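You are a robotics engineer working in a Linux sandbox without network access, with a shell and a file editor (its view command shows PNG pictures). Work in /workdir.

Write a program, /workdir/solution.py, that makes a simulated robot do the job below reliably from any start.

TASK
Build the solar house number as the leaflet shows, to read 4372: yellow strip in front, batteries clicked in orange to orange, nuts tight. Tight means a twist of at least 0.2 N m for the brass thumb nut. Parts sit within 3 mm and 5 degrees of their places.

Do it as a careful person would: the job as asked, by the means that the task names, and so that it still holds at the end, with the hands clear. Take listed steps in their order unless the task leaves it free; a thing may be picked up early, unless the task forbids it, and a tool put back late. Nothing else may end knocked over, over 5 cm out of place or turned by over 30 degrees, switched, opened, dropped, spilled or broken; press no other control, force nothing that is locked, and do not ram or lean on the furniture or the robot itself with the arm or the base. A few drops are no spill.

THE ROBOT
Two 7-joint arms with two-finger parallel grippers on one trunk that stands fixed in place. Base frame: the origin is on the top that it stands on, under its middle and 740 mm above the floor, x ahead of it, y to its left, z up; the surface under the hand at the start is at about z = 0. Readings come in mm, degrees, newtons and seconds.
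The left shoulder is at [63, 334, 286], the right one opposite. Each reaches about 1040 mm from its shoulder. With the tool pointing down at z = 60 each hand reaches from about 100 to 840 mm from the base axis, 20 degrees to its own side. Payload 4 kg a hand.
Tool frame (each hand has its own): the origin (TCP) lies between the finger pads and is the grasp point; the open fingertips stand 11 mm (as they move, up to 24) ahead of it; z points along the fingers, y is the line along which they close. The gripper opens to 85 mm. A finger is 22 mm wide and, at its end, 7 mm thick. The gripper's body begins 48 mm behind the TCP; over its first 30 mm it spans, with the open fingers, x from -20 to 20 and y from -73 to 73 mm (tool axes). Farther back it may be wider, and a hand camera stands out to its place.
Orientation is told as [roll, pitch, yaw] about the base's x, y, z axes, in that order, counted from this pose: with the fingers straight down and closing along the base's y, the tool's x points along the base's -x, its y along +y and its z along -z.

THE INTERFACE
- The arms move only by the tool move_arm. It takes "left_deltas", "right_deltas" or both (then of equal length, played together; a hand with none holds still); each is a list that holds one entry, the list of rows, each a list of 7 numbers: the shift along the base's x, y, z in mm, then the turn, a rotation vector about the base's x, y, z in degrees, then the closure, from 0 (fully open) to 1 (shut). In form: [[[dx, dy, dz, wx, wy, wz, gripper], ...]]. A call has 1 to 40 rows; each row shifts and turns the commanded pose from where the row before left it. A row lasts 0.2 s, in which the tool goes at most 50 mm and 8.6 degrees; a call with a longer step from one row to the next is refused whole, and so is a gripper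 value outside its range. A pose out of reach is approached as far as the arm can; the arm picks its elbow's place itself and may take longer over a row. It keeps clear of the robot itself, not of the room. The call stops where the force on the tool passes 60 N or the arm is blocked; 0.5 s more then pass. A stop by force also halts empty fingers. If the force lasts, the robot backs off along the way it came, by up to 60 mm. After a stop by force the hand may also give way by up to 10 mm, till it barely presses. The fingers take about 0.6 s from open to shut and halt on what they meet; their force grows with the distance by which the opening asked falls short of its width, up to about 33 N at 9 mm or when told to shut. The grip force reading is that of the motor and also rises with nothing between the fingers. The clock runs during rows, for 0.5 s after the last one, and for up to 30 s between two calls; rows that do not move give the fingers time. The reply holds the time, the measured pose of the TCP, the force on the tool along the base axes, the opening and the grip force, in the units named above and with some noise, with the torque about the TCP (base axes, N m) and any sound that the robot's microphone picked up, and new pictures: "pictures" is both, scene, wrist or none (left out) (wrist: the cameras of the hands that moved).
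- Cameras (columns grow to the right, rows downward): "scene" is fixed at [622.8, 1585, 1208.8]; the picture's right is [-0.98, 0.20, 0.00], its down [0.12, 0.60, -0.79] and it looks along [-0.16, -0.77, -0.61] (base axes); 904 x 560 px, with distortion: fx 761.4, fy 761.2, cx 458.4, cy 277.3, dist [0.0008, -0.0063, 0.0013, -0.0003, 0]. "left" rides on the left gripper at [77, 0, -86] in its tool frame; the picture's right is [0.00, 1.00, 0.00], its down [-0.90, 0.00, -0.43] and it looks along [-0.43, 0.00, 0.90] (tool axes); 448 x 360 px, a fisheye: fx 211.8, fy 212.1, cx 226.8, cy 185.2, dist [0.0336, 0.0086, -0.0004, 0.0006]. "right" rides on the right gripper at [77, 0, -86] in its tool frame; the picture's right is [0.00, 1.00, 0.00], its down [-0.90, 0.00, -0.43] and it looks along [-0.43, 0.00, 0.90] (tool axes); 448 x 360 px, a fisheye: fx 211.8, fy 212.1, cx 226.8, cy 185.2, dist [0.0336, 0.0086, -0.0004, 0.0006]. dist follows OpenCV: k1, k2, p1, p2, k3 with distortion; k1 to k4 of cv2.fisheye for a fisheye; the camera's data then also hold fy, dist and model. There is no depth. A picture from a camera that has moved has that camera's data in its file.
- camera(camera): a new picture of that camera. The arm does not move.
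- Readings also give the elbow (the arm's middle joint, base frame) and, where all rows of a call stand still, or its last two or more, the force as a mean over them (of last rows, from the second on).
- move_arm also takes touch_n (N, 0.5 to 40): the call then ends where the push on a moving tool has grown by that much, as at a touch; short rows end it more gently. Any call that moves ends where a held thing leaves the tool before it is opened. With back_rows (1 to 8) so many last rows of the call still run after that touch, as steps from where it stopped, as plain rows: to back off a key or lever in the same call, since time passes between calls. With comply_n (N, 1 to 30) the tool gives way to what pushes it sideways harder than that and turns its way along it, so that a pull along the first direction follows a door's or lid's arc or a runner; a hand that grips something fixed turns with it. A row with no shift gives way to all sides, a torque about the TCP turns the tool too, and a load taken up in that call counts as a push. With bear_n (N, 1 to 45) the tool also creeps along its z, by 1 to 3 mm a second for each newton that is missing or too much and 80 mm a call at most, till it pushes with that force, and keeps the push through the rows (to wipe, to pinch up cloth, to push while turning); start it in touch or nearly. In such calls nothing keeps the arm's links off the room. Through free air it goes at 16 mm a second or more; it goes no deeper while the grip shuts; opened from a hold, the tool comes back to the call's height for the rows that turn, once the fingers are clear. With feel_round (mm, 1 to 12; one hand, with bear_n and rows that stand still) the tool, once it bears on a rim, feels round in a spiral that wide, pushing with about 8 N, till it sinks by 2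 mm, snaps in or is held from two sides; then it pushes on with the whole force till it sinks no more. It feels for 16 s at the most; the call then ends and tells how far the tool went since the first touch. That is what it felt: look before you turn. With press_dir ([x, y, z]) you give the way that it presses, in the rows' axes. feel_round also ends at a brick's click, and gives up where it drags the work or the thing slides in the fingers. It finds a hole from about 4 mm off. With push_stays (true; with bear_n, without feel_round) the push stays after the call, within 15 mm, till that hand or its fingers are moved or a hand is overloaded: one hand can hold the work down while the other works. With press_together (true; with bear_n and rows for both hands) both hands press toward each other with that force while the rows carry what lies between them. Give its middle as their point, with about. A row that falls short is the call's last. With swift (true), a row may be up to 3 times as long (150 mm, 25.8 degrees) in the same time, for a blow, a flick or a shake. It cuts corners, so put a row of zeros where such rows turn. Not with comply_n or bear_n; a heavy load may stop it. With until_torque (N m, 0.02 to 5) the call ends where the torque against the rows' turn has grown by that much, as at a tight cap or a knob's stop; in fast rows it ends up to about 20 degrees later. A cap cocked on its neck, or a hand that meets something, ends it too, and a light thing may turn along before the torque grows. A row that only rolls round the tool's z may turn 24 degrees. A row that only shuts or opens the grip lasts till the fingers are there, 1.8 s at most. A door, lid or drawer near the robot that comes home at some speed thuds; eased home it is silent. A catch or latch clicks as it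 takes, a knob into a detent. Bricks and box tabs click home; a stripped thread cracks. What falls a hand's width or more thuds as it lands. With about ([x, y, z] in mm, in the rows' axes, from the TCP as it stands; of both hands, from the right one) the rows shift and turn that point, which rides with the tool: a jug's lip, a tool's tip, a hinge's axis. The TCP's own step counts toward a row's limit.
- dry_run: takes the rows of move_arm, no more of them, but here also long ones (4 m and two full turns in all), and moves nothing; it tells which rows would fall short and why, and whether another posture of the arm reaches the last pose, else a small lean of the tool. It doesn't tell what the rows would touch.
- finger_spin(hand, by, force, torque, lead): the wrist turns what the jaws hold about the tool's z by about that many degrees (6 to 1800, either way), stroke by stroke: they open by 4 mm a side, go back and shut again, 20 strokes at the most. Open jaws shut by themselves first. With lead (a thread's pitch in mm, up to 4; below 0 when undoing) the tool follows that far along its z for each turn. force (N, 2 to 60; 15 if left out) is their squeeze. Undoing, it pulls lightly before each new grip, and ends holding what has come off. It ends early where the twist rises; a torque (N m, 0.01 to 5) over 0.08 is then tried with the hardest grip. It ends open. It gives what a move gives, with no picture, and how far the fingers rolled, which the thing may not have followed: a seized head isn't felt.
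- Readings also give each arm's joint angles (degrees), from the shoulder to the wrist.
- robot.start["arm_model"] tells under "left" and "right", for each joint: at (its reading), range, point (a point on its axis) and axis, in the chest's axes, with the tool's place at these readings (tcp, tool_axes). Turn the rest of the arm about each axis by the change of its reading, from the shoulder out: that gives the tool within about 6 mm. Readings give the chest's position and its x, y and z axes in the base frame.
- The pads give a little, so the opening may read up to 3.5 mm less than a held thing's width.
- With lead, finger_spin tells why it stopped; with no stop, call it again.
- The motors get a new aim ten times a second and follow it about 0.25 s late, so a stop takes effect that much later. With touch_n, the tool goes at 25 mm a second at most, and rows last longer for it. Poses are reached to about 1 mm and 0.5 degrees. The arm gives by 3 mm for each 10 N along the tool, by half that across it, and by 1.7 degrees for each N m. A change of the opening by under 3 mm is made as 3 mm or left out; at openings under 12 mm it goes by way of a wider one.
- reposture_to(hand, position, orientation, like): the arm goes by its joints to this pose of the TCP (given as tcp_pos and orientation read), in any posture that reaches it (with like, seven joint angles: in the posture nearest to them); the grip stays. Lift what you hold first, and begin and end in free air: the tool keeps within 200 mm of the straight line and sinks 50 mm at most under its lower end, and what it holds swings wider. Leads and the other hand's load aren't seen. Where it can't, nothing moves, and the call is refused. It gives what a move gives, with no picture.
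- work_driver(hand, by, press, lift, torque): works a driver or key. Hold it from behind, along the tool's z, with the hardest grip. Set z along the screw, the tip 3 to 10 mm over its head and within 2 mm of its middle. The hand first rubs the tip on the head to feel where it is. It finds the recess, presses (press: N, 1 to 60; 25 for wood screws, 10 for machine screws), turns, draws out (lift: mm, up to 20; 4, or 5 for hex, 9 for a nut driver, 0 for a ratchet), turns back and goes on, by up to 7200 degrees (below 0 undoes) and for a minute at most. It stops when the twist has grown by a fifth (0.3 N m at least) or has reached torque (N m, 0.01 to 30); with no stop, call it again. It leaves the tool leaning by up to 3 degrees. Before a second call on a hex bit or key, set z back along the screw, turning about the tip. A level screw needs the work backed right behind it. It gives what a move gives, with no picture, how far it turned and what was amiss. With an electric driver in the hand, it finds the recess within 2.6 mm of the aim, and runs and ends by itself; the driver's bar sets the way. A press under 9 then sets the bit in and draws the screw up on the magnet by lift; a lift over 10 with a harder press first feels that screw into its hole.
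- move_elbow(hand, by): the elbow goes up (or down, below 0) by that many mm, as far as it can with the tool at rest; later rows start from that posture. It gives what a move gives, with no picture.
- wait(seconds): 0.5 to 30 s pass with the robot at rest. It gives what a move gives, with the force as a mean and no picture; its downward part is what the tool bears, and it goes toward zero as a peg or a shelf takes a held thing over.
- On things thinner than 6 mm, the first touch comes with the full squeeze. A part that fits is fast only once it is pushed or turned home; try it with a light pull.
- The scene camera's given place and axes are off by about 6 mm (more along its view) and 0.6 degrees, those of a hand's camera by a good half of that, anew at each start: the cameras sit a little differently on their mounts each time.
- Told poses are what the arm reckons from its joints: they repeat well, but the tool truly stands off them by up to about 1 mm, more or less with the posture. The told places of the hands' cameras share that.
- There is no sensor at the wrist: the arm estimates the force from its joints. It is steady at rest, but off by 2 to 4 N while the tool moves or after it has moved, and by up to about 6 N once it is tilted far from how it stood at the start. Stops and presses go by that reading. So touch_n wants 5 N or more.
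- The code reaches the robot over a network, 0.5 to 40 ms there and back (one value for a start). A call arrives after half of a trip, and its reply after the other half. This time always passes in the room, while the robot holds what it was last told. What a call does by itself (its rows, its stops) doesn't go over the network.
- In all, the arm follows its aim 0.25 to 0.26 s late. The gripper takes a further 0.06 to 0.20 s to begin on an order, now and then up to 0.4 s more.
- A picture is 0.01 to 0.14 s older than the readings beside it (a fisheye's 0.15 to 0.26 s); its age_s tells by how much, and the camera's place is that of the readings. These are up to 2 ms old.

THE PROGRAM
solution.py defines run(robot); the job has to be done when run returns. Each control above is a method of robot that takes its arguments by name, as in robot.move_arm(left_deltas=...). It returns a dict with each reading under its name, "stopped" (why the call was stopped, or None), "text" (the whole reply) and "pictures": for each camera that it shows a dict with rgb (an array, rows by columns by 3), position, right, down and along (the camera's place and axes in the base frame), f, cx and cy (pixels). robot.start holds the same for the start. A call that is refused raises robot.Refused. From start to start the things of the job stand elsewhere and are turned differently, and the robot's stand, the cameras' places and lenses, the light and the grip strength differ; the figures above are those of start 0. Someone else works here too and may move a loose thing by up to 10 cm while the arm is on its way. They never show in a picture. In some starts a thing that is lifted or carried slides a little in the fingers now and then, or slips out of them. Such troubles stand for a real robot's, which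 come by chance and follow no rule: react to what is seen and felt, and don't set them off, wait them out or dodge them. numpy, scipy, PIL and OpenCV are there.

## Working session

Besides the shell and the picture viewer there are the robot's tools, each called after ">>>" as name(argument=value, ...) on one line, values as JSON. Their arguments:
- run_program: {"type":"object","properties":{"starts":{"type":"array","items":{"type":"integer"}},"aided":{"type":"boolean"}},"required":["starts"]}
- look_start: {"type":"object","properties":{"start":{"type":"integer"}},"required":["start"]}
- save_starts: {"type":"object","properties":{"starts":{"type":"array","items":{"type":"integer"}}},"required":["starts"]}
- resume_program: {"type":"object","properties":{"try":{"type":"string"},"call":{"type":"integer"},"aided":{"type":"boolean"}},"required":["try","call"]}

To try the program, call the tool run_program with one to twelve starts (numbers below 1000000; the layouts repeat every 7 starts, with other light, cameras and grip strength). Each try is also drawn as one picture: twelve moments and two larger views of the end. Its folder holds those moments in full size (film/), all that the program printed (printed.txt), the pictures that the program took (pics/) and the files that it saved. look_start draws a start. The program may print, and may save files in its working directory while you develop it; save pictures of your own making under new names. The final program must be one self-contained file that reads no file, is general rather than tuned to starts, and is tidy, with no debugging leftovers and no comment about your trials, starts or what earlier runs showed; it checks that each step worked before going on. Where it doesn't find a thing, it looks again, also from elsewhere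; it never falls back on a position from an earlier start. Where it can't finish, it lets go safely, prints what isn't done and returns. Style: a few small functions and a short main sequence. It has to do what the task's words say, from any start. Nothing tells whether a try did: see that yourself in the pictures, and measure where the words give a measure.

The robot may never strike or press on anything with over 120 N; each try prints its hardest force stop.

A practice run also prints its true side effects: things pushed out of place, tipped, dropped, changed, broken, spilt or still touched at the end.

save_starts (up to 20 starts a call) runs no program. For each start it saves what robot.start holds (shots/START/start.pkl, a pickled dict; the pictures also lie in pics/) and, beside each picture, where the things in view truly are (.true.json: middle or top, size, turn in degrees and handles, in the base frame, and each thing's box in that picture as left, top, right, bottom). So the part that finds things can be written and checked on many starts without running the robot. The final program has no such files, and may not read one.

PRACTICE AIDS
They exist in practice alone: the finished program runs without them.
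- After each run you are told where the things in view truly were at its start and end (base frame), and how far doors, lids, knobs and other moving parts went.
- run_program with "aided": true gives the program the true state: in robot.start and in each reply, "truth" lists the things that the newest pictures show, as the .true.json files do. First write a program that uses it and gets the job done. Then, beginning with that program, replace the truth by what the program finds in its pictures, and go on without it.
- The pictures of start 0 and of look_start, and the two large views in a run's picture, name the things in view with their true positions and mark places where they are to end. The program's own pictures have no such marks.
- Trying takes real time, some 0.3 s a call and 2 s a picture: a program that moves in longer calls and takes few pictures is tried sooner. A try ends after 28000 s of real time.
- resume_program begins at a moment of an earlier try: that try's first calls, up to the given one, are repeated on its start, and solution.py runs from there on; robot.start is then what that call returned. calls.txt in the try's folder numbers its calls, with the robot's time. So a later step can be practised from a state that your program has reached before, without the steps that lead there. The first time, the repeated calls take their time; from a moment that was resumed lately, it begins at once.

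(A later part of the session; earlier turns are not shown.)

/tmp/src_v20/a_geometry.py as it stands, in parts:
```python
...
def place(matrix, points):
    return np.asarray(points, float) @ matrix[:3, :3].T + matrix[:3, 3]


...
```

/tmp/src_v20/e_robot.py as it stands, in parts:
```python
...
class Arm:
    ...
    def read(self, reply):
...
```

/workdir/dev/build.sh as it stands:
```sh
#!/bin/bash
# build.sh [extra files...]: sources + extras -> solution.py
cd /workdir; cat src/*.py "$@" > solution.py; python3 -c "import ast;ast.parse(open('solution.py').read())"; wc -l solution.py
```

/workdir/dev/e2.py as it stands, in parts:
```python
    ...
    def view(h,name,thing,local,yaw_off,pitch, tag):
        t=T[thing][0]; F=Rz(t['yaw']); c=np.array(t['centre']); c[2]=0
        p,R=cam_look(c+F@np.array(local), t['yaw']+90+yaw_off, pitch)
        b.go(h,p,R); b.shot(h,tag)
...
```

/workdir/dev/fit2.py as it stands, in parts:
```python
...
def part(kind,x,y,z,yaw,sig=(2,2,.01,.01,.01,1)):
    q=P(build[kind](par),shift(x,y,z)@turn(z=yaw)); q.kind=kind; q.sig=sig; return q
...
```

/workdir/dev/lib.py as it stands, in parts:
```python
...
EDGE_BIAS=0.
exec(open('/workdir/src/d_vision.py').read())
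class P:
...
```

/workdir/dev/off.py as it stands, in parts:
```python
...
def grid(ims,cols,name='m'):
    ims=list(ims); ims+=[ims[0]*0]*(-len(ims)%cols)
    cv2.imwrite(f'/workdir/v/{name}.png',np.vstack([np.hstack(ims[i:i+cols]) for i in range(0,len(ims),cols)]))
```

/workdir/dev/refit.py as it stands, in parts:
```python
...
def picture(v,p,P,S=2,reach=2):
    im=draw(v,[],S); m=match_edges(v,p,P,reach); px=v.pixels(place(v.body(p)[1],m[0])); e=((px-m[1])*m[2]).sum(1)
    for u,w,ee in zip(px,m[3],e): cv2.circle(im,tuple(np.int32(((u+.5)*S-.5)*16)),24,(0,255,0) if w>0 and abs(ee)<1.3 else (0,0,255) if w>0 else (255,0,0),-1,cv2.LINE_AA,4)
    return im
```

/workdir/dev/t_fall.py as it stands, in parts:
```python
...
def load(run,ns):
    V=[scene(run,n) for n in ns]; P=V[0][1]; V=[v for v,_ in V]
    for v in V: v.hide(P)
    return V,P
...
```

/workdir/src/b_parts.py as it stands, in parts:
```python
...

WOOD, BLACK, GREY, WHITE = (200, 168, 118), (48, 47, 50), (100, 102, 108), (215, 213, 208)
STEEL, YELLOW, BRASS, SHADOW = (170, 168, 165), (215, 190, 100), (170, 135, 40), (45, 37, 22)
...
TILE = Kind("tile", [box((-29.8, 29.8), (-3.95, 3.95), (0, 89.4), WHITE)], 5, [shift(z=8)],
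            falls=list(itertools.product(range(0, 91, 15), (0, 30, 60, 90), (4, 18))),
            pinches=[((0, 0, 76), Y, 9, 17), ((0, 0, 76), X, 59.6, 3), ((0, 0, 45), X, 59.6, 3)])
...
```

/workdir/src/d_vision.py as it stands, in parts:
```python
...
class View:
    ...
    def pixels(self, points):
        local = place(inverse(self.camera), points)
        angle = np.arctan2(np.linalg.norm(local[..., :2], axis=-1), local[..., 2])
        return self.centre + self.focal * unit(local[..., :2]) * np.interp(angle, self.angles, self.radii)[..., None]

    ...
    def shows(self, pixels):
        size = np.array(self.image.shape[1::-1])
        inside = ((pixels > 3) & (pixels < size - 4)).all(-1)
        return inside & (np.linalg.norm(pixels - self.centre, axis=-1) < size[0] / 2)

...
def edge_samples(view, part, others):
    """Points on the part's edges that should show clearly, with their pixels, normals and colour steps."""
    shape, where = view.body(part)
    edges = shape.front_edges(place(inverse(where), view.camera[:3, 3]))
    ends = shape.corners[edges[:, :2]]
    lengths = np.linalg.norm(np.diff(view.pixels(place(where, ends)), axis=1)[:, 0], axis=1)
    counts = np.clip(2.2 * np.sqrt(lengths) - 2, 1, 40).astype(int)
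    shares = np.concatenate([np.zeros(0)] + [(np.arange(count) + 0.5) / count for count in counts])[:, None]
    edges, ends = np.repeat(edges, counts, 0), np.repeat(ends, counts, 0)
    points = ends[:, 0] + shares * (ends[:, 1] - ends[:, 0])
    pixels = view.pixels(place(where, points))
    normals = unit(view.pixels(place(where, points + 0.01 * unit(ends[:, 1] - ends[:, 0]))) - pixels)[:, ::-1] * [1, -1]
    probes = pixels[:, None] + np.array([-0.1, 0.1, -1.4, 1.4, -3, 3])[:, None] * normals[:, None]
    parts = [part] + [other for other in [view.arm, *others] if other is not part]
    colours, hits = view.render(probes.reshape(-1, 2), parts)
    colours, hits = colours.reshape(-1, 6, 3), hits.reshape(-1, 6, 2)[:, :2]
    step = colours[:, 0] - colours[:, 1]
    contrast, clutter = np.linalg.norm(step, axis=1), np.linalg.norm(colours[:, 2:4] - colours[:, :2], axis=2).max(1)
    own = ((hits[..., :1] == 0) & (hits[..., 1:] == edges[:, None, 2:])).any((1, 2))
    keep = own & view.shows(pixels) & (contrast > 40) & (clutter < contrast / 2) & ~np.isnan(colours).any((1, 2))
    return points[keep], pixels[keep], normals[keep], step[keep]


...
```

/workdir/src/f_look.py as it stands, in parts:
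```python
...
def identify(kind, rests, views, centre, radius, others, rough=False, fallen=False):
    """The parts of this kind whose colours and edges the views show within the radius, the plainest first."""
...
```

```bash
cd /workdir; cat dev/hooks.py; cat dev/lg.sh; cat dev/t_rand.py; cat dev/fake.py; cat dev/cases.py; cat dev/t_fall.py; cat dev/x2.py
```

```text
# ---- development hooks
import pickle, time, os
np.set_printoptions(precision=2, suppress=True, linewidth=220)
DEV = dict(n=0, t=0, calls=0, truth=None)
def log(*a):
    with open('log.txt', 'a') as f: print(f"[{DEV['calls']} t{DEV['t']:.0f}]", *a, file=f)
_read = Arm.read
def _dev_read(self, reply):
    DEV['t'] = reply['time_s']
    if reply is not self.robot.start: DEV['calls'] += 1
    if reply.get('truth'): DEV['truth'] = reply['truth']
    extra = [l for l in reply['text'].split('\n') if l and not l.startswith(('left', 'right', 'chest', 'time_s', 'truth', 'stopped', 'picture'))]
    if reply is not self.robot.start and (reply['stopped'] or extra):
        log('  reply', self.hand, np.array(reply[self.hand + '_tcp_pos']), 'f', reply[self.hand + '_ft_force'], 'tq', reply[self.hand + '_ft_torque'], 'w', reply[self.hand + '_grip_width'], '|', str(reply['stopped'])[:110], '|', ' / '.join(extra)[:300])
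    _read(self, reply)
Arm.read = _dev_read
_view = View.__init__
def _dev_view(self, picture, arm):
    _view(self, picture, arm)
    DEV['n'] += 1; self.number = DEV['n']
    b = DEV.get('bench')
    def cname(c): return None if c is None else (c.hand if isinstance(c, Arm) else b.parts.index(c) if c in b.parts else None)
    state = [(p.kind.name, p.local, cname(p.carrier), p.pose) for p in b.parts] if b else []
    pic = dict(picture); pic['rgb'] = np.array(pic['rgb'])
    pickle.dump(dict(pic=pic, truth=arm.reply.get('truth'), tool=arm.pose, w=float(arm.width), hand=arm.hand, mount=arm.camera.local, state=state, joints=arm.joints, t=DEV['t']), open(f'v{self.number:03d}.pkl', 'wb'))
View.__init__ = _dev_view
_bench = Bench.__init__
def _dev_bench(self, robot):
    DEV['bench'] = self; _bench(self, robot)
Bench.__init__ = _dev_bench
def _dev_setback(self, *a):
    Exception.__init__(self, *a); log('SETBACK', *a)
Setback.__init__ = _dev_setback
_route = Bench.route
def _dev_route(self, arm, goal):
    t = time.process_time(); r = _route(self, arm, goal)
    log('route', arm.hand, arm.joints.round(), '->', goal.round(), 'vias', len(r) - 1, 'cpu %.1f' % (time.process_time() - t)); return r
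Bench.route = _dev_route
def _true(part):
    """Error against the truth, where the aided run tells it."""
    T = [t for t in DEV['truth'] or [] if part.kind.name in t['name'] and 'rack' not in t['name']]
    if not T or not isinstance(part, Part): return ''
    sh = part.kind.shape; c = place(part.pose, [0, 0, {'frame': 64.5, 'rail': 11, 'hood': 12, 'tile': 45, 'battery': 0, 'nut': 8}.get(part.kind.name, 0)])
    t = min(T, key=lambda t: np.linalg.norm(c - t['centre'])); R = turn(z=t['yaw'])[:3, :3]
    return 'err %s yaw %.1f tilt %s' % (((c - t['centre']) @ R).round(1), (heading(part.pose) - t['yaw'] + 90) % 180 - 90, t['tilt'])
_fit = fit
def fit(pairs, freedom, others, reaches=(6, 3, 2)):
    before = {p: p.local for p in freedom}; r = _fit(pairs, freedom, others, reaches)
    if reaches != (9, 5, 3, 2) and (len({v for v, _ in pairs}) == 1 or len(freedom) > 1):
        log('fit v%d' % pairs[0][0].number, ' ; '.join('%s %.2f d%s %s' % (p.kind.name if p.kind else 'cam', r.get(p, -1), step_between(before[p], p.local).round(1), _true(p) if p.kind else '') for p in freedom))
    return r
_spot = spot
def spot(bench, kind, views, centre, radius, rough=False):
    r = _spot(bench, kind, views, centre, radius, rough); log('spot', kind.name, [(p.pose[:2, 3].round().tolist(), round(heading(p.pose)), p.digit) for p in r]); return r
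_carry_out = carry_out
def carry_out(bench, step):
    log('=====', step.name); return _carry_out(bench, step)
_pick = pick
def pick(bench, part, arm, grip, width, posture):
    log('pick', part.kind.name, arm.hand, 'lean %.0f' % np.degrees(np.arccos(np.clip(-(part.pose @ grip)[2, 2], -1, 1))), posture.round()); return _pick(bench, part, arm, grip, width, posture)
_touch = Arm.touch_down
def _dev_touch(self, target, force, *a):
    e = (self.pose - target)[:2, 3]; r = _touch(self, target, force, *a); log('touch', force, 'height %.2f' % r, 'aside before', e, 'after', (self.pose - target)[:2, 3], 'f', self.force); return r
Arm.touch_down = _dev_touch
_track_load = track_load
def track_load(bench, view):
    before = view.arm.load.local; _track_load(bench, view); d = step_between(before, view.arm.load.local)
    if np.abs(d).max() > 1.5: log('SLID', d.round(1), _true(view.arm.load))
_play = Arm.play
def _dev_play(self, steps, **options):
    _play(self, steps, **options)
    if self.load and self.load.kind is NUT and self.pose[2, 3] < 150: log('   nutmove', list(options), self.pose[:3, 3], 'q7 %.0f' % self.joints[6], 'f', self.force, self.reply[self.hand + '_ft_torque'])
Arm.play = _dev_play
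#!/bin/bash
# lg.sh run_start [grep pattern]: compact log
sed -e 's/  */ /g; s/\[ /[/g; s/ \]/]/g; s/stopped in row \([0-9]*\) ([a-z]* hand): the force on the tool changed by as much as was asked[^|]*/touch@\1 /; s/-0\. /0 /g; s/\([0-9]\)\. /\1 /g; s/\.\]/]/g; s/ tq \[[^]]*\]//' /workdir/runs/$1/log.txt | grep -E "${2:-.}" | cut -c1-${3:-200}
"""Planner-only dry run with the fake robot: t_rand.py seeds... (seeds below 7: the practice layouts)."""
import sys,os,time,re; sys.path.insert(0,'/workdir/dev'); from fake import Fake; import off
SRC=open(os.environ.get("SOL","/workdir/solution.py")).read()
EDGE={0:(-45,578),1:(-45,533),2:(0,684),3:(0,777),4:(0,737),5:(0,787),6:(0,782)}
def layout(seed):
    if seed<7:
        P=[Part(k,T@k.rests[0]) for k in (FRAME,LEAFLET,HOOD,RAIL,TILE,BATTERY,NUT) for T in off.true_of(seed,k)]
        for p in P:
            if p.kind is TILE: p.digit=dict(four='4',three='3',seven='7',two='2',five='5')[[n for n,L in off.truth(seed).items() if gap(L[0],p.pose)[0]<9][0].split()[1]]
        a,d=EDGE[seed]; return P,turn(z=a-90)@shift(y=d-15)
    g=np.random.default_rng(seed); U=g.uniform
    R=shift(U(400,440),U(-585,-525))@turn(z=135) if g.random()<.3 else shift(U(-40,310),U(-790,-680))@turn(z=90)
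    I=inverse(R)
    while 1:
        at=lambda x,y,a:I@shift(U(*x),U(*y))@turn(z=U(-a,a))
        P=[Part(FRAME,at((-10,10),(-485,-425),18)),Part(LEAFLET,at((-150,50),(-235,-150),21)),Part(HOOD,at((350,415),(-480,-350),25)),Part(RAIL,at((-15,15),(-620,-570),18))]
        rack=at((-375,-315),(-635,-395),30); rest=at((240,330),(-670,-470),33)
        for d,(x,y) in zip('43725',((40,55),(78,-55),(-40,55),(-78,-55),(0,-55))): P.append(Part(TILE,rack@shift(x,y,8))); P[-1].digit=d
        P+=[Part(BATTERY,rest@shift(x,0,13)@turn(z=a)) for x,a in ((-42,90),(0,-90),(42,90))]+[Part(NUT,at((300,500),(-685,-440),30)) for _ in range(2)]
        Q=P+[Part(STAND,shift())]
        pts=lambda p:place(p.pose,np.stack(np.meshgrid(*[np.linspace(*p.kind.shape.bounds[:,i],n) for i,n in enumerate((12,3,2))]),-1).reshape(-1,3))
        if all(b.kind.shape.distance(place(inverse(b.pose),pts(a))).min()>(32 if NUT in (a.kind,b.kind) else 15) for a in P for b in Q if a is not b and not (a.kind is b.kind is not NUT)): return P,I@shift(y=-15)
def setup(seed):
    G={}; exec(SRC,G); globals().update({k:v for k,v in G.items() if not k.startswith('__')})
    r=Fake(G,seed%7); b=Bench(r); P,W=layout(seed); b.parts+=P; b.frame=P[0]; wall=Part(WALL,W); b.parts.append(wall); b.floor=ABOVE_PARTS
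    for arm in b.arms: arm.reach(shift(z=60)@arm.pose); choose_parking(arm,wall)
    for n in ('track_loose','track_load','track_frame'): G[n]=lambda *a:None
    Arm.look=lambda s:None; Arm.touch_down=lambda s,T,*f:(s.reach(T),0)[1]; G['resemblance']=lambda *a:1
    def fpick(bench,part,arm,grip,width,posture):
        g=Arm.grip; Arm.grip=lambda s,w:g(s,w or width); r.hold[arm.hand]=0
        try: G['_p'](bench,part,arm,grip,width,posture)
        finally: Arm.grip=g
    G['start_thread']=lambda arm,T:(arm.reach(T),arm.play(np.tile([0,0,0,0,0,-20.],(10,1))),True)[2]
    G['_p']=G['pick']; G['pick']=fpick; r.finger_spin=lambda **k:dict(r.reply(),stopped='torque asked for')
    return G,r,b
if __name__=='__main__':
  for st in map(int,sys.argv[1:]):
    os.makedirs(f'/tmp/w/{st}',exist_ok=True); os.chdir(f'/tmp/w/{st}')
    if os.path.exists('log.txt'): os.remove('log.txt')
    G,r,b=setup(st); t=time.time()
    try:
        for s in STEPS: carry_out(b,s)
    except Missing as e: print('MISSING',s.name,e,[p.pose[:2,3].round().tolist() for p in loose(b,s.kind) if p.digit==s.digit])
    L=open('log.txt').read().split('\n'); print('seed',st,'cpu %.0f'%(time.time()-t),'robot %.0f'%r.t,'frame',b.frame.pose[:2,3].round(),round(heading(b.frame.pose)))
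    print('   ',' '.join(re.sub(r'pick (\w)\w+ (\w)\w+ lean ',r'\1\2',l.split('] ',1)[1]).split(' [')[0].replace('SETBACK','!') for l in L if 'pick' in l or 'SETBACK' in l),flush=True)
"""Kinematic stand-in for the robot (no physics, blank pictures) for offline tests of planning."""
import pickle, json, numpy as np
class Fake:
    class Refused(Exception): pass
    def __init__(s, G, start):
        s.G = G; s.start = pickle.load(open(f'/workdir/shots/{start}/start.pkl', 'rb'))
        s.start['truth'] = s.truth = json.load(open(f'/workdir/shots/{start}/pics/000_scene.true.json'))['things']
        s.ch = {h: G['Chain'](s.start['arm_model'][h], s.start['chest position']) for h in G['HANDS']}
        s.q = {h: np.array(s.start[h + '_joint angles']) for h in G['HANDS']}; s.w = {h: 85. for h in G['HANDS']}; s.t = 0; s.hold = {}
    def reply(s, pics=False):
        G = s.G; r = dict(stopped=None, text='', time_s=s.t, pictures=s.start['pictures'])
        for h in s.q:
            T = s.ch[h].frames([s.q[h]])[2][0]
            r.update({h + '_tcp_pos': T[:3, 3].tolist(), h + '_orientation': G['Rotation'].from_matrix((T @ G['TOOL_DOWN'])[:3, :3]).as_euler('xyz', degrees=True).tolist(),
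                      h + '_joint angles': s.q[h].tolist(), h + '_grip_width': s.w[h], h + '_ft_force': [0, 0, 0], h + '_ft_torque': [0, 0, 0]})
        return r
    def move_arm(s, left_deltas=None, right_deltas=None, **k):
        h, rows = ('left', left_deltas[0]) if left_deltas else ('right', right_deltas[0]); T = s.ch[h].frames([s.q[h]])[2][0]; Ts = [T]
        assert len(rows) <= 40
        for r in rows: T = s.G['advance'](T, np.array(r[:6])); Ts.append(T)
        p, ok = s.ch[h].follow(s.q[h][None], Ts)
        if not ok[0]: print('FAKE: move falls short', h, s.q[h].round(), p[0, -1].round())
        s.q[h] = p[0, -1]
        s.w[h] = max(85 * (1 - rows[-1][6]), s.hold.get(h, 0)); s.t += .2 * len(rows) + .5; return s.reply()
    def reposture_to(s, hand, position, orientation, like):
        s.t += np.abs(s.q[hand] - like).max() / 20 + .5; s.q[hand] = np.array(like); return s.reply()
import sys,re; sys.path.insert(0,'/workdir/dev'); from refit import *
def cases(runs):
    for run in runs:
        for l in open(f'/workdir/runs/{run}/log.txt'):
            m=re.search(r'CASE (\w+) \S+ (\[.*?\]) (-?\d+) (\[.*?\])',l)
            if not m or not eval(m[4]): continue
            kind,where,ns=KINDS[m[1]],np.array(eval(m[2])),eval(m[4])
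            T=[t for n in ns[::-1] for t in pickle.load(open(f'/workdir/runs/{run}/v{n:03d}.pkl','rb'))['truth'] or [] if kind.name in t['name'] and 'rack' not in t['name']]
            _,P=scene(run,ns[0]); T=[t for t in T if all(np.linalg.norm(p.pose[:2,3]-t['centre'][:2])>7 for p in P if p.kind is kind)]
            if T: yield run,kind,where,ns,min(T,key=lambda t:np.linalg.norm(t['centre'][:2]-where))
RUNS=['022_start%d'%s for s in range(7,14)]
if __name__=='__main__':
    ims=[]
    for run,kind,where,ns,t in cases(RUNS):
        odd=(t['tilt']>5 and kind is not BATTERY) or np.linalg.norm(t['centre'][:2]-where)>8
        if odd:
            print(run,kind.name,where,ns,t['centre'],t['yaw'],t['tilt'],t['size'] if 'size' in t else '')
            for n in (ns+ns)[:3]:
                v,P=scene(run,n); u=v.pixels(np.array(t['centre'],float)); r=int(212*(90 if kind in (TILE,HOOD) else 45)/np.linalg.norm(v.camera[:3,3]-t['centre']))
                im=cv2.getRectSubPix(np.clip(v.image[:,:,::-1],0,255).astype(np.uint8),(2*r,2*r),tuple(map(float,u))); im=cv2.resize(im,(170,170),interpolation=cv2.INTER_CUBIC); cv2.putText(im,'%s:%d'%(run[9:],n),(3,14),0,.5,(0,0,255),1); ims.append(im)
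    grid(ims,9)
import sys; sys.path.insert(0,'/workdir/dev'); from cases import *
def load(run,ns):
    V=[scene(run,n) for n in ns]; P=V[0][1]; V=[v for v,_ in V]
    for v in V: v.hide(P)
    return V,P
ALL=list(cases(RUNS))
def extra(run,kind,where,ns,name):
    T=[t for n in ns for t in pickle.load(open(f'/workdir/runs/{run}/v{n:03d}.pkl','rb'))['truth'] if name in t['name']]
    ALL.append((run,kind,np.array(where),ns,min(T,key=lambda t:np.linalg.norm(np.array(t['centre'][:2])-where))))
extra('020_start4',TILE,[189,363],[28,29,30],'two tile'); extra('020_start1',NUT,[220,-3],[64,65],'nut')
if __name__=='__main__':
  for run,kind,where,ns,t in ALL:
    odd=(t['tilt']>5 and kind is not BATTERY) or np.linalg.norm(t['centre'][:2]-where)>8
    if kind.name not in sys.argv[2:] or (sys.argv[1]=='odd')!=odd: continue
    V,P=load(run,ns[:3]); t0=time.time(); F=identify(kind,kind.rests,V,where,200,P,fallen=True)
    print(run[4:],ns[0],kind.name,t['centre'],t['yaw'],t['tilt'],'%.0fs'%(time.time()-t0),' | '.join('%s tilt %.0f a%.2f'%((p.middle-t['centre']).round(1),np.degrees(np.arccos(np.clip(p.pose[2,2],-1,1))),agreement([(v,p,match_edges(v,p,P,2)) for v in V],1.3)) for p in F),flush=True)

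# ---- experiment: let parts fall during the lift and picture how they lie
def run(robot):
    b = Bench(robot); survey(b); g = np.random.default_rng(int(abs(robot.start['pictures']['left']['f']) * 1000))
    global rise
    _rise = rise
    def dropping(arm):
        k = g.integers(1, 5); pace = g.uniform(25, 35); w = float(arm.width); part = arm.load; arm.load = None
        rows = [[0, 0, pace, 0, 0, 0, 1.0 if i < k else 1 - (w + 4) / 85] for i in range(5)]
        arm.closure = rows[-1][-1]; arm.read(robot.move_arm(**{arm.hand + '_deltas': [rows]})); b.parts.remove(part); log('DROP', part.kind.name, part.digit, 'row', k)
    todo = [(TILE, d) for d in '4372'] + [(NUT, None)] * 2 + [(BATTERY, None)] * 2 + [([RAIL, HOOD][g.integers(2)], None)]
    for kind, digit in todo:
        try:
            c = [p for p in loose(b, kind) if p.digit in (digit, None) and not hasattr(p, 'tried')]
            if not c: continue
            part = sorted(c, key=lambda p: p.digit != digit)[0]; part.tried = True; where = part.pose
            plan = choose_grip(b, part, [where])
            if not plan: log('no plan', kind.name); continue
            rise = dropping
            try: pick(b, part, *plan[:4])
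            finally: rise = _rise
            arm = b.active; arm.grip(85); _rise(arm); front = -b.frame.pose[:3, 1]; side = b.frame.pose[:3, 0]; ns = []
            for towards in (Z, Z + 0.7 * front, Z - 0.35 * front + 0.6 * side, Z - 0.35 * front - 0.6 * side):
                b.arms, keep = [arm], b.arms; other = keep[arm is keep[0]]; b.other = lambda a: other
                try: v = b.look_at(np.r_[where[:2, 3], 0], towards, 320)
                finally: b.arms = keep; del b.other
                if v: ns.append(v.number)
            T = [t for t in DEV['truth'] if kind.name in t['name'] and 'rack' not in t['name'] and (not digit or dict(zip('4372', 'four three seven two'.split()))[part.digit or digit] in t['name'])]
            log('CASE', kind.name, part.digit, where[:2, 3].round().tolist(), round(heading(where)), ns, [(t['centre'], t['yaw'], t['tilt']) for t in T])
        except (Setback, Missing) as e:
            log('skip', e)
            with contextlib.suppress(Setback): b.active.load = None; b.active.grip(b.active.width + 10); _rise(b.active)
```

```bash
cd /workdir; export OMP_NUM_THREADS=1 OPENBLAS_NUM_THREADS=1; cat dev/refit.py; dev/build.sh; (timeout 550 python3 dev/t_fall.py odd tile > /tmp/f1.txt 2>&1 &) ; timeout 550 python3 dev/t_fall.py odd nut battery hood rail; sleep 45; cat /tmp/f1.txt
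```

```text
"""Offline re-run of the tracking fits on saved views."""
import sys; sys.path.insert(0,'/workdir/dev'); from off import *
KINDS={k.name:k for k in (FRAME,RAIL,HOOD,TILE,BATTERY,NUT,LEAFLET,STAND,WALL)}
def scene(run,n):
    d=pickle.load(open(f'/workdir/runs/{run}/v{n:03d}.pkl','rb')); a=OffArm(d['hand'],d['mount']); a.pose,a.width=d['tool'],d['w']
    P=[Part(KINDS[k],l) for k,l,c,_ in d['state']]
    for p,(k,l,c,W) in zip(P,d['state']):
        if isinstance(c,str): p.carrier=a; a.load=p
        elif c is not None: p.carrier=P[c]
    v=View(d['pic'],a); v.d=d; v.n=n
    return v,P
def err(v,p):
    T=[t for t in v.d['truth'] or [] if p.kind.name in t['name'] and 'rack' not in t['name']]
    if not T: return np.full(4,np.nan)
    c=place(p.pose,[0,0,{'frame':64.5,'rail':11,'hood':12,'tile':45,'battery':0,'nut':8}.get(p.kind.name,0)])
    t=min(T,key=lambda t:np.linalg.norm(c-t['centre'])); return np.r_[(c-t['centre'])@turn(z=t['yaw'])[:3,:3],(heading(p.pose)-t['yaw']+90)%180-90]
def picture(v,p,P,S=2,reach=2):
    im=draw(v,[],S); m=match_edges(v,p,P,reach); px=v.pixels(place(v.body(p)[1],m[0])); e=((px-m[1])*m[2]).sum(1)
    for u,w,ee in zip(px,m[3],e): cv2.circle(im,tuple(np.int32(((u+.5)*S-.5)*16)),24,(0,255,0) if w>0 and abs(ee)<1.3 else (0,0,255) if w>0 else (255,0,0),-1,cv2.LINE_AA,4)
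    return im
1381 solution.py
start7 38 battery [148.0, 3.0, 13.0] -54.0 169 2s [ 0.6 -1.2  0. ] tilt 0 a0.89
start9 34 nut [78.0, -210.0, 8.0] -93.0 0 3s [-0.5 -0.3 -0.5] tilt 3 a0.85 | [-56.5 -26.5  -4.5] tilt 165 a0.59 | [-85.6  56.1   0.1] tilt 170 a0.46
start10 47 battery [147.0, 32.0, 13.0] 34.0 13 2s [0.3 0.8 0. ] tilt 0 a0.85
start12 35 nut [293.0, -175.0, 13.0] 98.0 90 2s [-0.   0.1 -0.7] tilt 81 a0.76
start12 53 battery [153.0, 101.0, 7.0] -13.0 22 1s [ -31.8 -113.7    6. ] tilt 0 a0.90 | [ 0.8 -0.5 -0.7] tilt 5 a0.67
start13 44 battery [81.0, 274.0, 7.0] 12.0 90 1s [ 0.4  0.2 -0.2] tilt 1 a0.93
start13 50 battery [142.0, -114.0, 7.0] 52.0 134 1s [1.1 1.1 0. ] tilt 0 a0.89
start1 64 nut [221.0, -2.0, 8.0] 108.0 180 1s [-0.3 -1.6  0. ] tilt 0 a0.93
start7 27 tile [585.0, 561.0, 17.0] -120.0 108 4s [ -40.3 -160.6   35.7] tilt 0 a0.94 | [ 115.6 -108.7   35.7] tilt 0 a0.90 | [  75.1 -178.1   35.7] tilt 0 a0.87 | [-0.4 -0.2 -0.2] tilt 73 a0.87
start8 17 tile [443.0, 642.0, 53.0] -150.0 14 4s [-66.2 -28.4  -0.3] tilt 0 a0.94 | [ 4.1 -9.7 -0.3] tilt 0 a0.93
start8 28 tile [530.0, 586.0, 53.0] -150.0 14 4s [-15.5 106.4  -0.3] tilt 0 a0.91 | [-85.9  51.8  -1.2] tilt 9 a0.94 | [-1.8  0.7 -1.1] tilt 11 a0.94 | [-153.1   27.4   -0.3] tilt 0 a0.87
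start10 17 tile [201.0, 614.0, 53.0] -107.0 0 3s [ 0.9 -0.1 -0.3] tilt 0 a0.94 | [113.9  -0.9  -0.3] tilt 0 a0.92
start10 29 tile [250.0, 757.0, 53.0] -105.0 14 3s [ 9.7 -3.6 -0.3] tilt 0 a0.94 | [  65.1 -144.5   -0.3] tilt 0 a0.93 | [ 85.4 -68.   -0.3] tilt 0 a0.93 | [ -48.  -143.6   -0.3] tilt 0 a0.93
start12 17 tile [213.0, 691.0, 54.0] -61.0 39 3s [ 0.6  0.6 -1.4] tilt 39 a0.93
start12 23 tile [178.0, 466.0, 40.0] 11.0 88 3s [ 0.2  0.2 -0.9] tilt 92 a0.95 | [ 45.9 153.8  12.7] tilt 0 a0.81 | [ 36.  225.7  12.8] tilt 40 a0.77
start12 29 tile [117.0, 602.0, 53.0] -61.0 14 3s [106.6  18.4  -0.3] tilt 0 a0.91 | [  61.2 -136.2  -13.1] tilt 93 a0.93 | [96.8 90.  -0. ] tilt 40 a0.87 | [ 9.1  5.  -0.3] tilt 0 a0.78
start13 23 tile [246.0, 556.0, 61.0] -81.0 33 4s [-98.4 -12.6  -8.3] tilt 0 a0.94 | [ 0.5  0.4 -0.1] tilt 33 a0.97 | [  9.7 112.   -8.3] tilt 0 a0.90 | [ -73.2 -178.2  -60.2] tilt 94 a0.81
start4 28 tile [166.0, 377.0, 62.0] -70.0 27 3s [-14.8   6.7 -11.9] tilt 2 a0.76
```

```bash
cd /workdir; export OMP_NUM_THREADS=1 OPENBLAS_NUM_THREADS=1; cat dev/off.py; cat > /tmp/v1.py <<'E'
import sys; sys.path.insert(0,'/workdir/dev'); from t_fall import *
ims=[]
for run,kind,where,ns,t in ALL:
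    if kind is TILE and (t['tilt'] in (14,27)):
        V,P=load(run,ns[:3]); F=identify(kind,kind.rests,V,where,200,P,fallen=True); p=min(F,key=lambda p:np.linalg.norm(p.middle-t['centre'])); print(run,ns)
        for v in (V+V+V)[:3]:
            u=v.pixels(np.array(t['centre'],float)); im=picture(v,p,P,4); im=cv2.getRectSubPix(im,(330,330),tuple(map(float,u*4))); ims.append(cv2.resize(im,(240,240),interpolation=cv2.INTER_AREA))
grid(ims,6)
E
python3 /tmp/v1.py
```

```text
"""Offline loader: exec the sources, load saved views."""
import sys,pickle,glob,time,json,os
for _f in sorted(glob.glob('/workdir/src/*.py')): exec(compile(open(_f).read(),_f,'exec'))
np.set_printoptions(precision=2,suppress=True,linewidth=200)
class OffArm:
    def __init__(s,hand,mount): s.hand=hand; s.camera=Part(None,mount,s); s.load=s.kind=None
def loadrun(run,numbers=None):
    arms={}; V=[]
    for f in sorted(glob.glob(f'/workdir/runs/{run}/v*.pkl')):
        n=int(f[-7:-4])
        if numbers is not None and n not in numbers: continue
        d=pickle.load(open(f,'rb')); a=arms.setdefault(d['hand'],OffArm(d['hand'],d['mount'])); a.pose,a.width=d['tool'],d['w']
        v=View(d['pic'],a); v.d=d; v.n=n; V.append(v)
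    return V,arms
def truth(start):
    out={}
    for f in sorted(glob.glob(f'/workdir/shots/*/pics/*.true.json')):
        if int(f.split('/')[3])%7!=start%7: continue
        for t in json.load(open(f))['things']:
            L=out.setdefault(t['name'],[])
            if not any(np.hypot(*(u[:2,3]-t['centre'][:2]))<10 for u in L): L.append(shift(*t['centre'][:2])@turn(z=t['yaw']))
    return out
NAMES=dict(frame='frame',rail='rail',hood='hood',tile='tile$',battery='battery',nut='nut',leaflet='leaflet')
def true_of(start,kind):
    import re
    return [T for n,L in truth(start).items() if re.search(NAMES[kind.name],n) for T in L]
def draw(v,parts,S=2,ms=()):
    im=cv2.resize(np.clip(v.image[:,:,::-1],0,255).astype(np.uint8),None,fx=S,fy=S,interpolation=cv2.INTER_CUBIC)
    for p in parts:
        sh,T=v.body(p); o=place(inverse(T),v.camera[:3,3]); fa=sh.normals@o>sh.offsets
        E=sh.edges[fa[sh.edges[:,2]]!=fa[sh.edges[:,3]]]; C=place(T,sh.corners); t=np.linspace(0,1,12)[:,None]
        for e in E: cv2.polylines(im,[np.int32(np.clip((v.pixels(C[e[0]]*(1-t)+C[e[1]]*t)+.5)*S-.5,-1e4,1e4)*16)],False,(0,255,0),1,cv2.LINE_AA,4)
    for m in ms:
        for u,w in zip(m[1],m[3]): cv2.circle(im,tuple(np.int32(((u+.5)*S-.5)*16)),20,(0,0,255) if w>0 else (255,0,0),-1,cv2.LINE_AA,4)
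    return im
def grid(ims,cols,name='m'):
    ims=list(ims); ims+=[ims[0]*0]*(-len(ims)%cols)
    cv2.imwrite(f'/workdir/v/{name}.png',np.vstack([np.hstack(ims[i:i+cols]) for i in range(0,len(ims),cols)]))
022_start8 [17, 18, 19, 20]
022_start8 [28, 29, 30, 31]
022_start10 [29, 30, 31, 32]
022_start12 [29, 30, 31, 32]
020_start4 [28, 29, 30]
```

View /workdir/v/m.png

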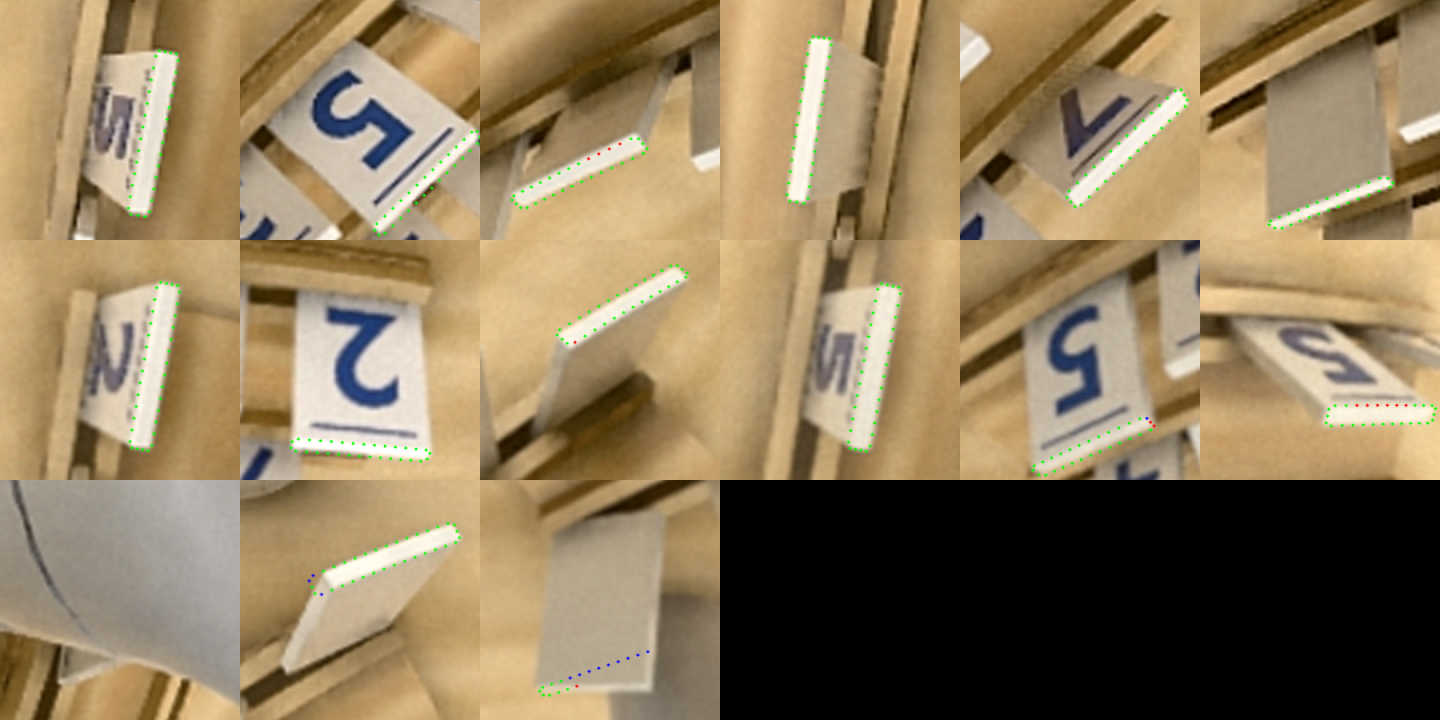

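```bash
cd /workdir; export OMP_NUM_THREADS=1 OPENBLAS_NUM_THREADS=1; cat dev/t_track.py; cat dev/t_find.py; ls runs | tr '\n' ' '
```

```text
"""Regression of the tracking fits over aided runs: agreement and error by category, and agreement when displaced."""
import sys; sys.path.insert(0,'/workdir/dev'); from refit import *
import collections
R=collections.defaultdict(list); rng=np.random.default_rng(0)
for run in sys.argv[1:]:
    for f in sorted(glob.glob(f'/workdir/runs/{run}/v*.pkl')):
        n=int(f[-7:-4]); d=pickle.load(open(f,'rb'))
        if len(d['state'])<8: continue
        v,P=scene(run,n); L=v.arm.load; fr=[p for p in P if p.kind is FRAME][0]
        if L:
            if np.abs(err(v,L)[:3]).max()>2.6: continue
            fre=np.array([2,.3,1.5,0,3,0])+[0,0,0,.4,0,.4]*np.array(L.kind not in (BATTERY,NUT))
            hi='hi' if place(L.pose,L.kind.shape.corners)[:,2].min()>165 else 'lo'
            a=fit([(v,L)],{L:fre},P,(6,4,2))[L]; R['load %s %s'%(L.kind.name,hi)].append([a,*err(v,L),n,int(run.split('t')[-1])])
            if L.kind in (RAIL,HOOD) and hi=='lo': continue
            st=[fr]+[p for p in P if p.carrier is fr and p.kind in (RAIL,HOOD)]; top=st[-1]
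            fre={p:(.4,.4,.2,0,0,.15) for p in st}|{fr:on_table(FRAME,4)}
            a=fit([(v,p) for p in st],fre,P,(5,3,2))[top]; R['%s under %s %s'%(top.kind.name,L.kind.name,hi)].append([a,*err(v,top),n,int(run.split('t')[-1])])
            for s in ((25,0),(0,15)):
                k=fr.local; fr.local=k@shift(*s); R['moved %s %s'%(top.kind.name,s)].append([fit([(v,p) for p in st],fre,P,(5,3,2))[top],0,0,0,0,n,0]); fr.local=k
        elif v.d['w']<80:
            c=[p for p in P if p.carrier is None and p.kind.pinches]; p=min(c,key=lambda p:np.linalg.norm((p.pose-v.tool)[:2,3]))
            if np.linalg.norm((p.pose-v.tool)[:2,3])>30 or np.abs(err(v,p)[:2]).max()>5: continue
            hi='hi' if (v.tool-p.pose)[2,3]>150 else 'lo'; k=p.local
            a=fit([(v,p)],{p:on_table(p.kind,4)},P,(5,3,2))[p]; R['loose %s %s'%(p.kind.name,hi)].append([a,*err(v,p),n,int(run.split('t')[-1])])
            for s in ((20,0),(0,15)):
                p.local=k@shift(*s); R['moved loose %s %s'%(p.kind.name,s)].append([fit([(v,p)],{p:on_table(p.kind,4)},P,(5,3,2))[p],0,0,0,0,n,0])
for k in sorted(R):
    A=np.array(R[k]); w=np.nan_to_num(A[:,0],nan=-1)
    if k.startswith('moved'): print('%-30s n%3d max %.2f (v%d) med %.2f nan %d'%(k,len(A),w.max(),A[w.argmax(),5],np.median(w),(w<0).sum()))
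    else: print('%-26s n%3d min %.2f (s%d v%d) med %.2f mean'%(k,len(A),w.min(),A[w.argmin(),6],A[w.argmin(),5],np.median(w)),np.nanmean(A[:,1:5],0).round(1),'sd',np.nanstd(A[:,1:5],0).round(1))
from off import *
for s in map(int,sys.argv[1:]):
    V,arms=loadrun(f'017_start{s}'); stand=Part(STAND,shift())
    for v in V: v.hide([stand])
    P=[stand]; C=(300,0,0)
    for k in (FRAME,LEAFLET,HOOD,RAIL,TILE,BATTERY,NUT):
        out=[]; TT=true_of(s,k); new=[]
        for T in likely_poses(k,k.rests[0],V,*((C,600) if k is not LEAFLET else (place(P[1].pose,(0,250,0)),220))):
            p=Part(k,T); sh=fit([(v,p) for v in V],{p:(10,10,0,0,0,0 if k is NUT else 6)},P,(8,6,4,2) if k in (FRAME,LEAFLET) else (5,3,2))[p]; T=p.pose
            r=[resemblance(k,T@turn(z=a),V) for a in (0,180)]
            e=min((step_between(U,T)[[0,1,5]] for U in TT),key=lambda e:np.hypot(*e[:2])); ok=np.hypot(*e[:2])<(8 if k is not LEAFLET else 30)
            out.append(f"{'OK' if ok else 'x'} {sh:.2f}"+(str(e.round()) if ok and k is LEAFLET else ''))
            if ok:
                if r[1]>r[0] and k is not LEAFLET: p.local=p.local@turn(z=180)
                P.append(p); new.append(p)
        print(s,k.name,' | '.join(out))
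        if k is FRAME:
            fr={P[1]:(5,5,0,0,0,2)}; fr.update({a.camera:(4,4,6,.6,.6,.6) for a in arms.values()}); fit([(v,p) for v in V for p in [P[1],v.arm]],fr,P,(8,5,3,2)); C=P[1].pose[:3,3]
        if k is TILE:
            for p in new:
                read_digit(p,V,P); f=sorted(digit_fits(p,V,P).values())[-2:]; name=[n for n,L in truth(s).items() if np.hypot(*(L[0][:2,3]-p.pose[:2,3]))<8][0].split()[1]
                print('   ',name,p.digit,np.round(f,2),end='')
            print()
        for v in V: v.hide(new)
002_start4 003_start4 004_start2 005_start0 005_start11 005_start4 005_start9 006_start5 007_start4 008_start4 009_start4 010_start4 011_start4 012_start4 013_start4 014_start4 015_start4 016_start20 016_start21 016_start22 016_start23 016_start24 016_start25 016_start26 016_start27 016_start28 016_start29 016_start30 016_start31 017_start20 017_start21 017_start22 017_start23 017_start24 017_start25 017_start26 018_start2 018_start3 018_start5 019_start1 019_start2 019_start3 019_start5 020_start0 020_start1 020_start2 020_start4 020_start5 020_start6 021_start2 022_start10 022_start11 022_start12 022_start13 022_start7 022_start8 022_start9 
```

```bash
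cd /workdir; export OMP_NUM_THREADS=1 OPENBLAS_NUM_THREADS=1; R="020_start0 020_start1 020_start2 020_start4 020_start5 020_start6 019_start3"; python3 dev/t_track.py $R 2>/dev/null > /tmp/tr0.txt; grep tile /tmp/tr0.txt
python3 - <<'E'
import re
p='src/b_parts.py'; s=open(p).read(); s=s.replace("(100, 102, 108), (215, 213, 208)","(100, 102, 108), (211, 212, 212)"); open(p,'w').write(s)
p='src/d_vision.py'; s=open(p).read()
s=s.replace("""    keep = own & view.shows(pixels) & (contrast > 40)""","""    own &= place(where, points)[:, 2] > (part.kind is TILE) * 0.35 * place(where, shape.corners)[:, 2].max() - 5
    keep = own & view.shows(pixels) & (contrast > 40)""")
open(p,'w').write(s)
E
(python3 dev/t_track.py $R 2>/dev/null > /tmp/tr1.txt &); timeout 550 python3 dev/t_fall.py odd tile; sleep 20; diff /tmp/tr0.txt /tmp/tr1.txt | grep '^>'
```

```text
frame under tile hi        n 23 min 0.89 (s3 v11) med 0.95 mean [ 0.1  0.1 -0.5  0. ] sd [0.4 0.7 0.  0.3]
frame under tile lo        n 25 min 0.67 (s3 v16) med 0.90 mean [ 0.   0.  -0.5  0. ] sd [0.4 0.5 0.  0.3]
load tile hi               n 23 min 0.84 (s2 v12) med 0.91 mean [0.  0.6 0.7 0. ] sd [0.5 0.4 0.3 0.3]
load tile lo               n 25 min 0.82 (s3 v20) med 0.91 mean [0.2 0.5 0.8 0.1] sd [0.5 0.3 0.4 0.5]
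loose tile hi              n 30 min 0.69 (s1 v13) med 0.85 mean [-0.2  0.6 -0.   0. ] sd [0.5 0.6 0.  0.5]
loose tile lo              n 28 min 0.73 (s5 v24) med 0.89 mean [-0.2  0.6 -0.   0. ] sd [0.4 0.6 0.  0.6]
moved loose tile (0, 15)       n 58 max 0.14 (v17) med 0.00 nan 0
moved loose tile (20, 0)       n 58 max 0.48 (v18) med 0.00 nan 0
start7 27 tile [585.0, 561.0, 17.0] -120.0 108 4s [-0.4 -0.3 -0.2] tilt 73 a0.82 | [  75.  -178.1   35.7] tilt 0 a0.68 | [ -40.3 -160.6   35.7] tilt 0 a0.70 | [ 115.5 -108.8   35.7] tilt 0 a0.68
start8 17 tile [443.0, 642.0, 53.0] -150.0 14 4s [ 0.8 -4.3 -1.5] tilt 9 a0.86 | [-66.1 -28.3  -0.3] tilt 0 a0.83
start8 28 tile [530.0, 586.0, 53.0] -150.0 14 5s [-87.   53.8  -0.8] tilt 12 a0.92 | [-15.5 106.4  -0.3] tilt 0 a0.84 | [-153.1   27.5   -0.3] tilt 0 a0.76 | [-0.8 -0.7 -0.8] tilt 13 a0.70
start10 17 tile [201.0, 614.0, 53.0] -107.0 0 5s [ 1.  -0.  -0.3] tilt 0 a0.79 | [113.9  -0.8  -0.3] tilt 0 a0.64
start10 29 tile [250.0, 757.0, 53.0] -105.0 14 5s [ -47.9 -143.4   -0.3] tilt 0 a0.88 | [ 1.3 -0.7 -0.5] tilt 12 a0.89 | [  67.2 -145.1   -0.2] tilt 3 a0.78 | [ 85.4 -68.   -0.3] tilt 0 a0.69
start12 17 tile [213.0, 691.0, 54.0] -61.0 39 5s [ 0.3  0.5 -1.4] tilt 39 a0.83
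start12 23 tile [178.0, 466.0, 40.0] 11.0 88 4s [ 0.3  0.  -0.8] tilt 93 a0.95 | [ 45.9 153.7  12.7] tilt 0 a0.61 | [ 35.8 225.6  12.9] tilt 41 a0.64
start12 29 tile [117.0, 602.0, 53.0] -61.0 14 5s [  60.9 -136.2  -13.3] tilt 92 a0.93 | [96.3 89.7  0. ] tilt 41 a0.73 | [106.6  18.4  -0.3] tilt 0 a0.54
start13 23 tile [246.0, 556.0, 61.0] -81.0 33 4s [ 0.5  0.4 -0. ] tilt 33 a0.89 | [ 10.6 112.2  -8.4] tilt 1 a0.76 | [-98.4 -12.5  -8.3] tilt 0 a0.67 | [ -75.3 -178.6  -56.5] tilt 94 a0.07
start4 28 tile [166.0, 377.0, 62.0] -70.0 27 4s [ 1.2  0.4 -1.4] tilt 27 a0.96
```

```bash
cd /workdir; sleep 30; diff /tmp/tr0.txt /tmp/tr1.txt | grep '^>'; wc -l /tmp/tr0.txt /tmp/tr1.txt; ps aux | grep t_track | head -3
```

```text
  42 /tmp/tr0.txt
   0 /tmp/tr1.txt
  42 total
agent     6417  0.0  0.0   4320  2656 ?        S    18:36   0:00 grep t_track
```

```bash
cd /workdir; while pgrep -f t_track.py >/dev/null; do sleep 5; done; diff /tmp/tr0.txt /tmp/tr1.txt | grep '^>'
```

```text
> frame under tile lo        n 25 min 0.67 (s5 v26) med 0.90 mean [ 0.   0.  -0.5  0. ] sd [0.4 0.5 0.  0.3]
> load tile hi               n 23 min 0.82 (s0 v11) med 0.91 mean [0.  0.6 0.7 0. ] sd [0.5 0.4 0.3 0.3]
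> loose tile hi              n 30 min 0.42 (s1 v13) med 0.77 mean [-0.2  0.6 -0.  -0. ] sd [0.5 0.6 0.  0.5]
> loose tile lo              n 28 min 0.35 (s1 v23) med 0.67 mean [-0.2  0.6 -0.   0. ] sd [0.5 0.6 0.  0.5]
> moved frame (0, 15)            n 53 max 0.25 (v23) med 0.10 nan 0
> moved frame (25, 0)            n 53 max 0.24 (v23) med 0.01 nan 0
> moved loose tile (0, 15)       n 58 max 0.12 (v26) med 0.00 nan 0
> moved loose tile (20, 0)       n 58 max 0.47 (v18) med 0.00 nan 0
> moved rail (0, 15)             n 67 max 0.28 (v52) med 0.02 nan 4
> moved rail (25, 0)             n 67 max 0.19 (v32) med 0.00 nan 3
```

```bash
cd /workdir; for r in 019_start1 019_start2 019_start3 019_start5 020_start0 020_start1 020_start2 020_start5 020_start6; do echo "== $r"; dev/lg.sh $r . 230 | awk '/=====/{p=($0~/rail|hood/)} p' | grep -E "=====|touch 10|SLID|SETBACK" | cut -c1-130; done
```

```text
== 019_start1
[106 t197] ===== rail
[118 t220] SETBACK the rail slipped out of the fingers
[138 t247] touch 10 height 0.52 aside before [0.85 -0.14] after [-0.15 0.66] f [0.2 -0.8 1.3]
== 019_start2
[129 t252] ===== rail
[144 t273] touch 10 height 0.55 aside before [-0.26 0.04] after [-0.16 -0.46] f [-1.7 -1 -2.7]
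== 019_start3
[107 t200] ===== rail
[124 t228] touch 10 height 0.17 aside before [-0.25 -0.01] after [0.25 -0.21] f [-0.5 0.2 -1.2]
[209 t356] ===== hood
[227 t381] touch 10 height 0.09 aside before [0.21 -0.24] after [0.11 0.36] f [-0.4 0.5 1.1]
== 019_start5
[105 t194] ===== rail
[127 t233] touch 10 height 11.53 aside before [0.12 0.11] after [0.32 0.61] f [2.4 -1.1 1]
[130 t235] SLID [-0.5 0 -0.3 -0.2 -4.7 -0.1] err [0.4 1.1 -0.2] yaw -0.3 tilt 4
[135 t245] touch 10 height -0.62 aside before [0.07 0.42] after [-0.03 -0.08] f [1 -0.6 0.8]
[221 t377] ===== hood
[238 t405] touch 10 height 0.07 aside before [0.07 -0.32] after [0.27 0.48] f [0.5 -0.2 1.1]
== 020_start0
[102 t192] ===== rail
[125 t227] touch 10 height 11.28 aside before [-0.34 -0.15] after [0.86 0.45] f [0.7 1.5 0.8]
[128 t229] SLID [-0.4 0 -0.2 -0.1 -4.5 0.1] err [0 1.2 -0.7] yaw -0.1 tilt 4
[131 t238] touch 10 height 11.04 aside before [-0.12 -0.34] after [0.68 0.36] f [-0.4 1.6 0.6]
[134 t240] SLID [-0.4 0 -0.5 0 -5.3 -0] err [0.2 1 0.1] yaw -0.0 tilt 5
[138 t250] touch 10 height 10.92 aside before [0.22 -0.11] after [-0.18 -0.21] f [0.5 1.2 0.7]
[141 t252] SLID [-0.3 -0.1 -0.6 0.3 -5 0.1] err [0.4 1.6 -0.4] yaw -0.0 tilt 4
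[146 t262] touch 10 height 22.54 aside before [0.68 0.18] after [0.58 0.08] f [0.1 2.1 1.7]
[154 t270] touch 10 height 10.04 aside before [-0.87 0.5] after [0.03 0.4] f [0.6 0.6 -0.4]
[157 t272] SLID [0.3 0 -0.1 -0.1 3.9 -0.1] err [0.7 1.2 -0.6] yaw 0.1 tilt 4
[160 t282] touch 10 height -0.74 aside before [0.05 0.13] after [0.45 0.63] f [2.7 5.4 2.3]
[250 t416] ===== hood
[266 t439] touch 10 height -0.19 aside before [-0.23 0.04] after [-0.13 -0.86] f [0.3 -1.7 0.4]
== 020_start1
[107 t214] ===== rail
[121 t241] SLID [-1.2 0 4.8 -0.3 -0.7 -0.3] err [-0.9 2.1 1] yaw -0.4 tilt 1
[126 t252] touch 10 height 0.96 aside before [0.1 -0.18] after [0.7 0.42] f [0.2 0.8 0.4]
[213 t387] ===== hood
[231 t415] touch 10 height 0.56 aside before [0.5 -0.24] after [-0.1 -0.14] f [0.7 0.4 1.2]
== 020_start2
[129 t270] ===== rail
[145 t292] touch 10 height 0.46 aside before [0.05 0.19] after [-0.05 -0.31] f [-2.2 -0.7 0.8]
== 020_start5
[120 t244] ===== rail
[142 t282] touch 10 height 11.54 aside before [0 0] after [0.6 0.6] f [1.7 0 -1.3]
[145 t285] SLID [-0.5 0 -0.3 0.1 -5.1 -0] err [0.2 1.2 -0.2] yaw 0.4 tilt 5
[149 t295] touch 10 height 11.85 aside before [0.18 -0.06] after [0.58 0.24] f [1.1 1.2 -1.1]
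[152 t299] SLID [-0.4 0 -0.5 0 -5.2 0] err [0.4 1 -0.3] yaw -0.2 tilt 5
[156 t310] touch 10 height -0.22 aside before [0.21 -0.05] after [-0.29 -0.65] f [2.2 -0.2 -1.9]
[267 t481] ===== hood
[285 t509] touch 10 height 0.05 aside before [1.28 0.15] after [0.58 -0.05] f [1.5 1.8 -1.2]
== 020_start6
[103 t204] ===== rail
[124 t243] touch 10 height -0.07 aside before [0.1 -0.19] after [0.8 1.21] f [1.5 -0.1 0.7]
[225 t404] ===== hood
[242 t432] touch 10 height 0.03 aside before [0.36 0.02] after [0.26 0.02] f [1 1.4 -1.1]
```

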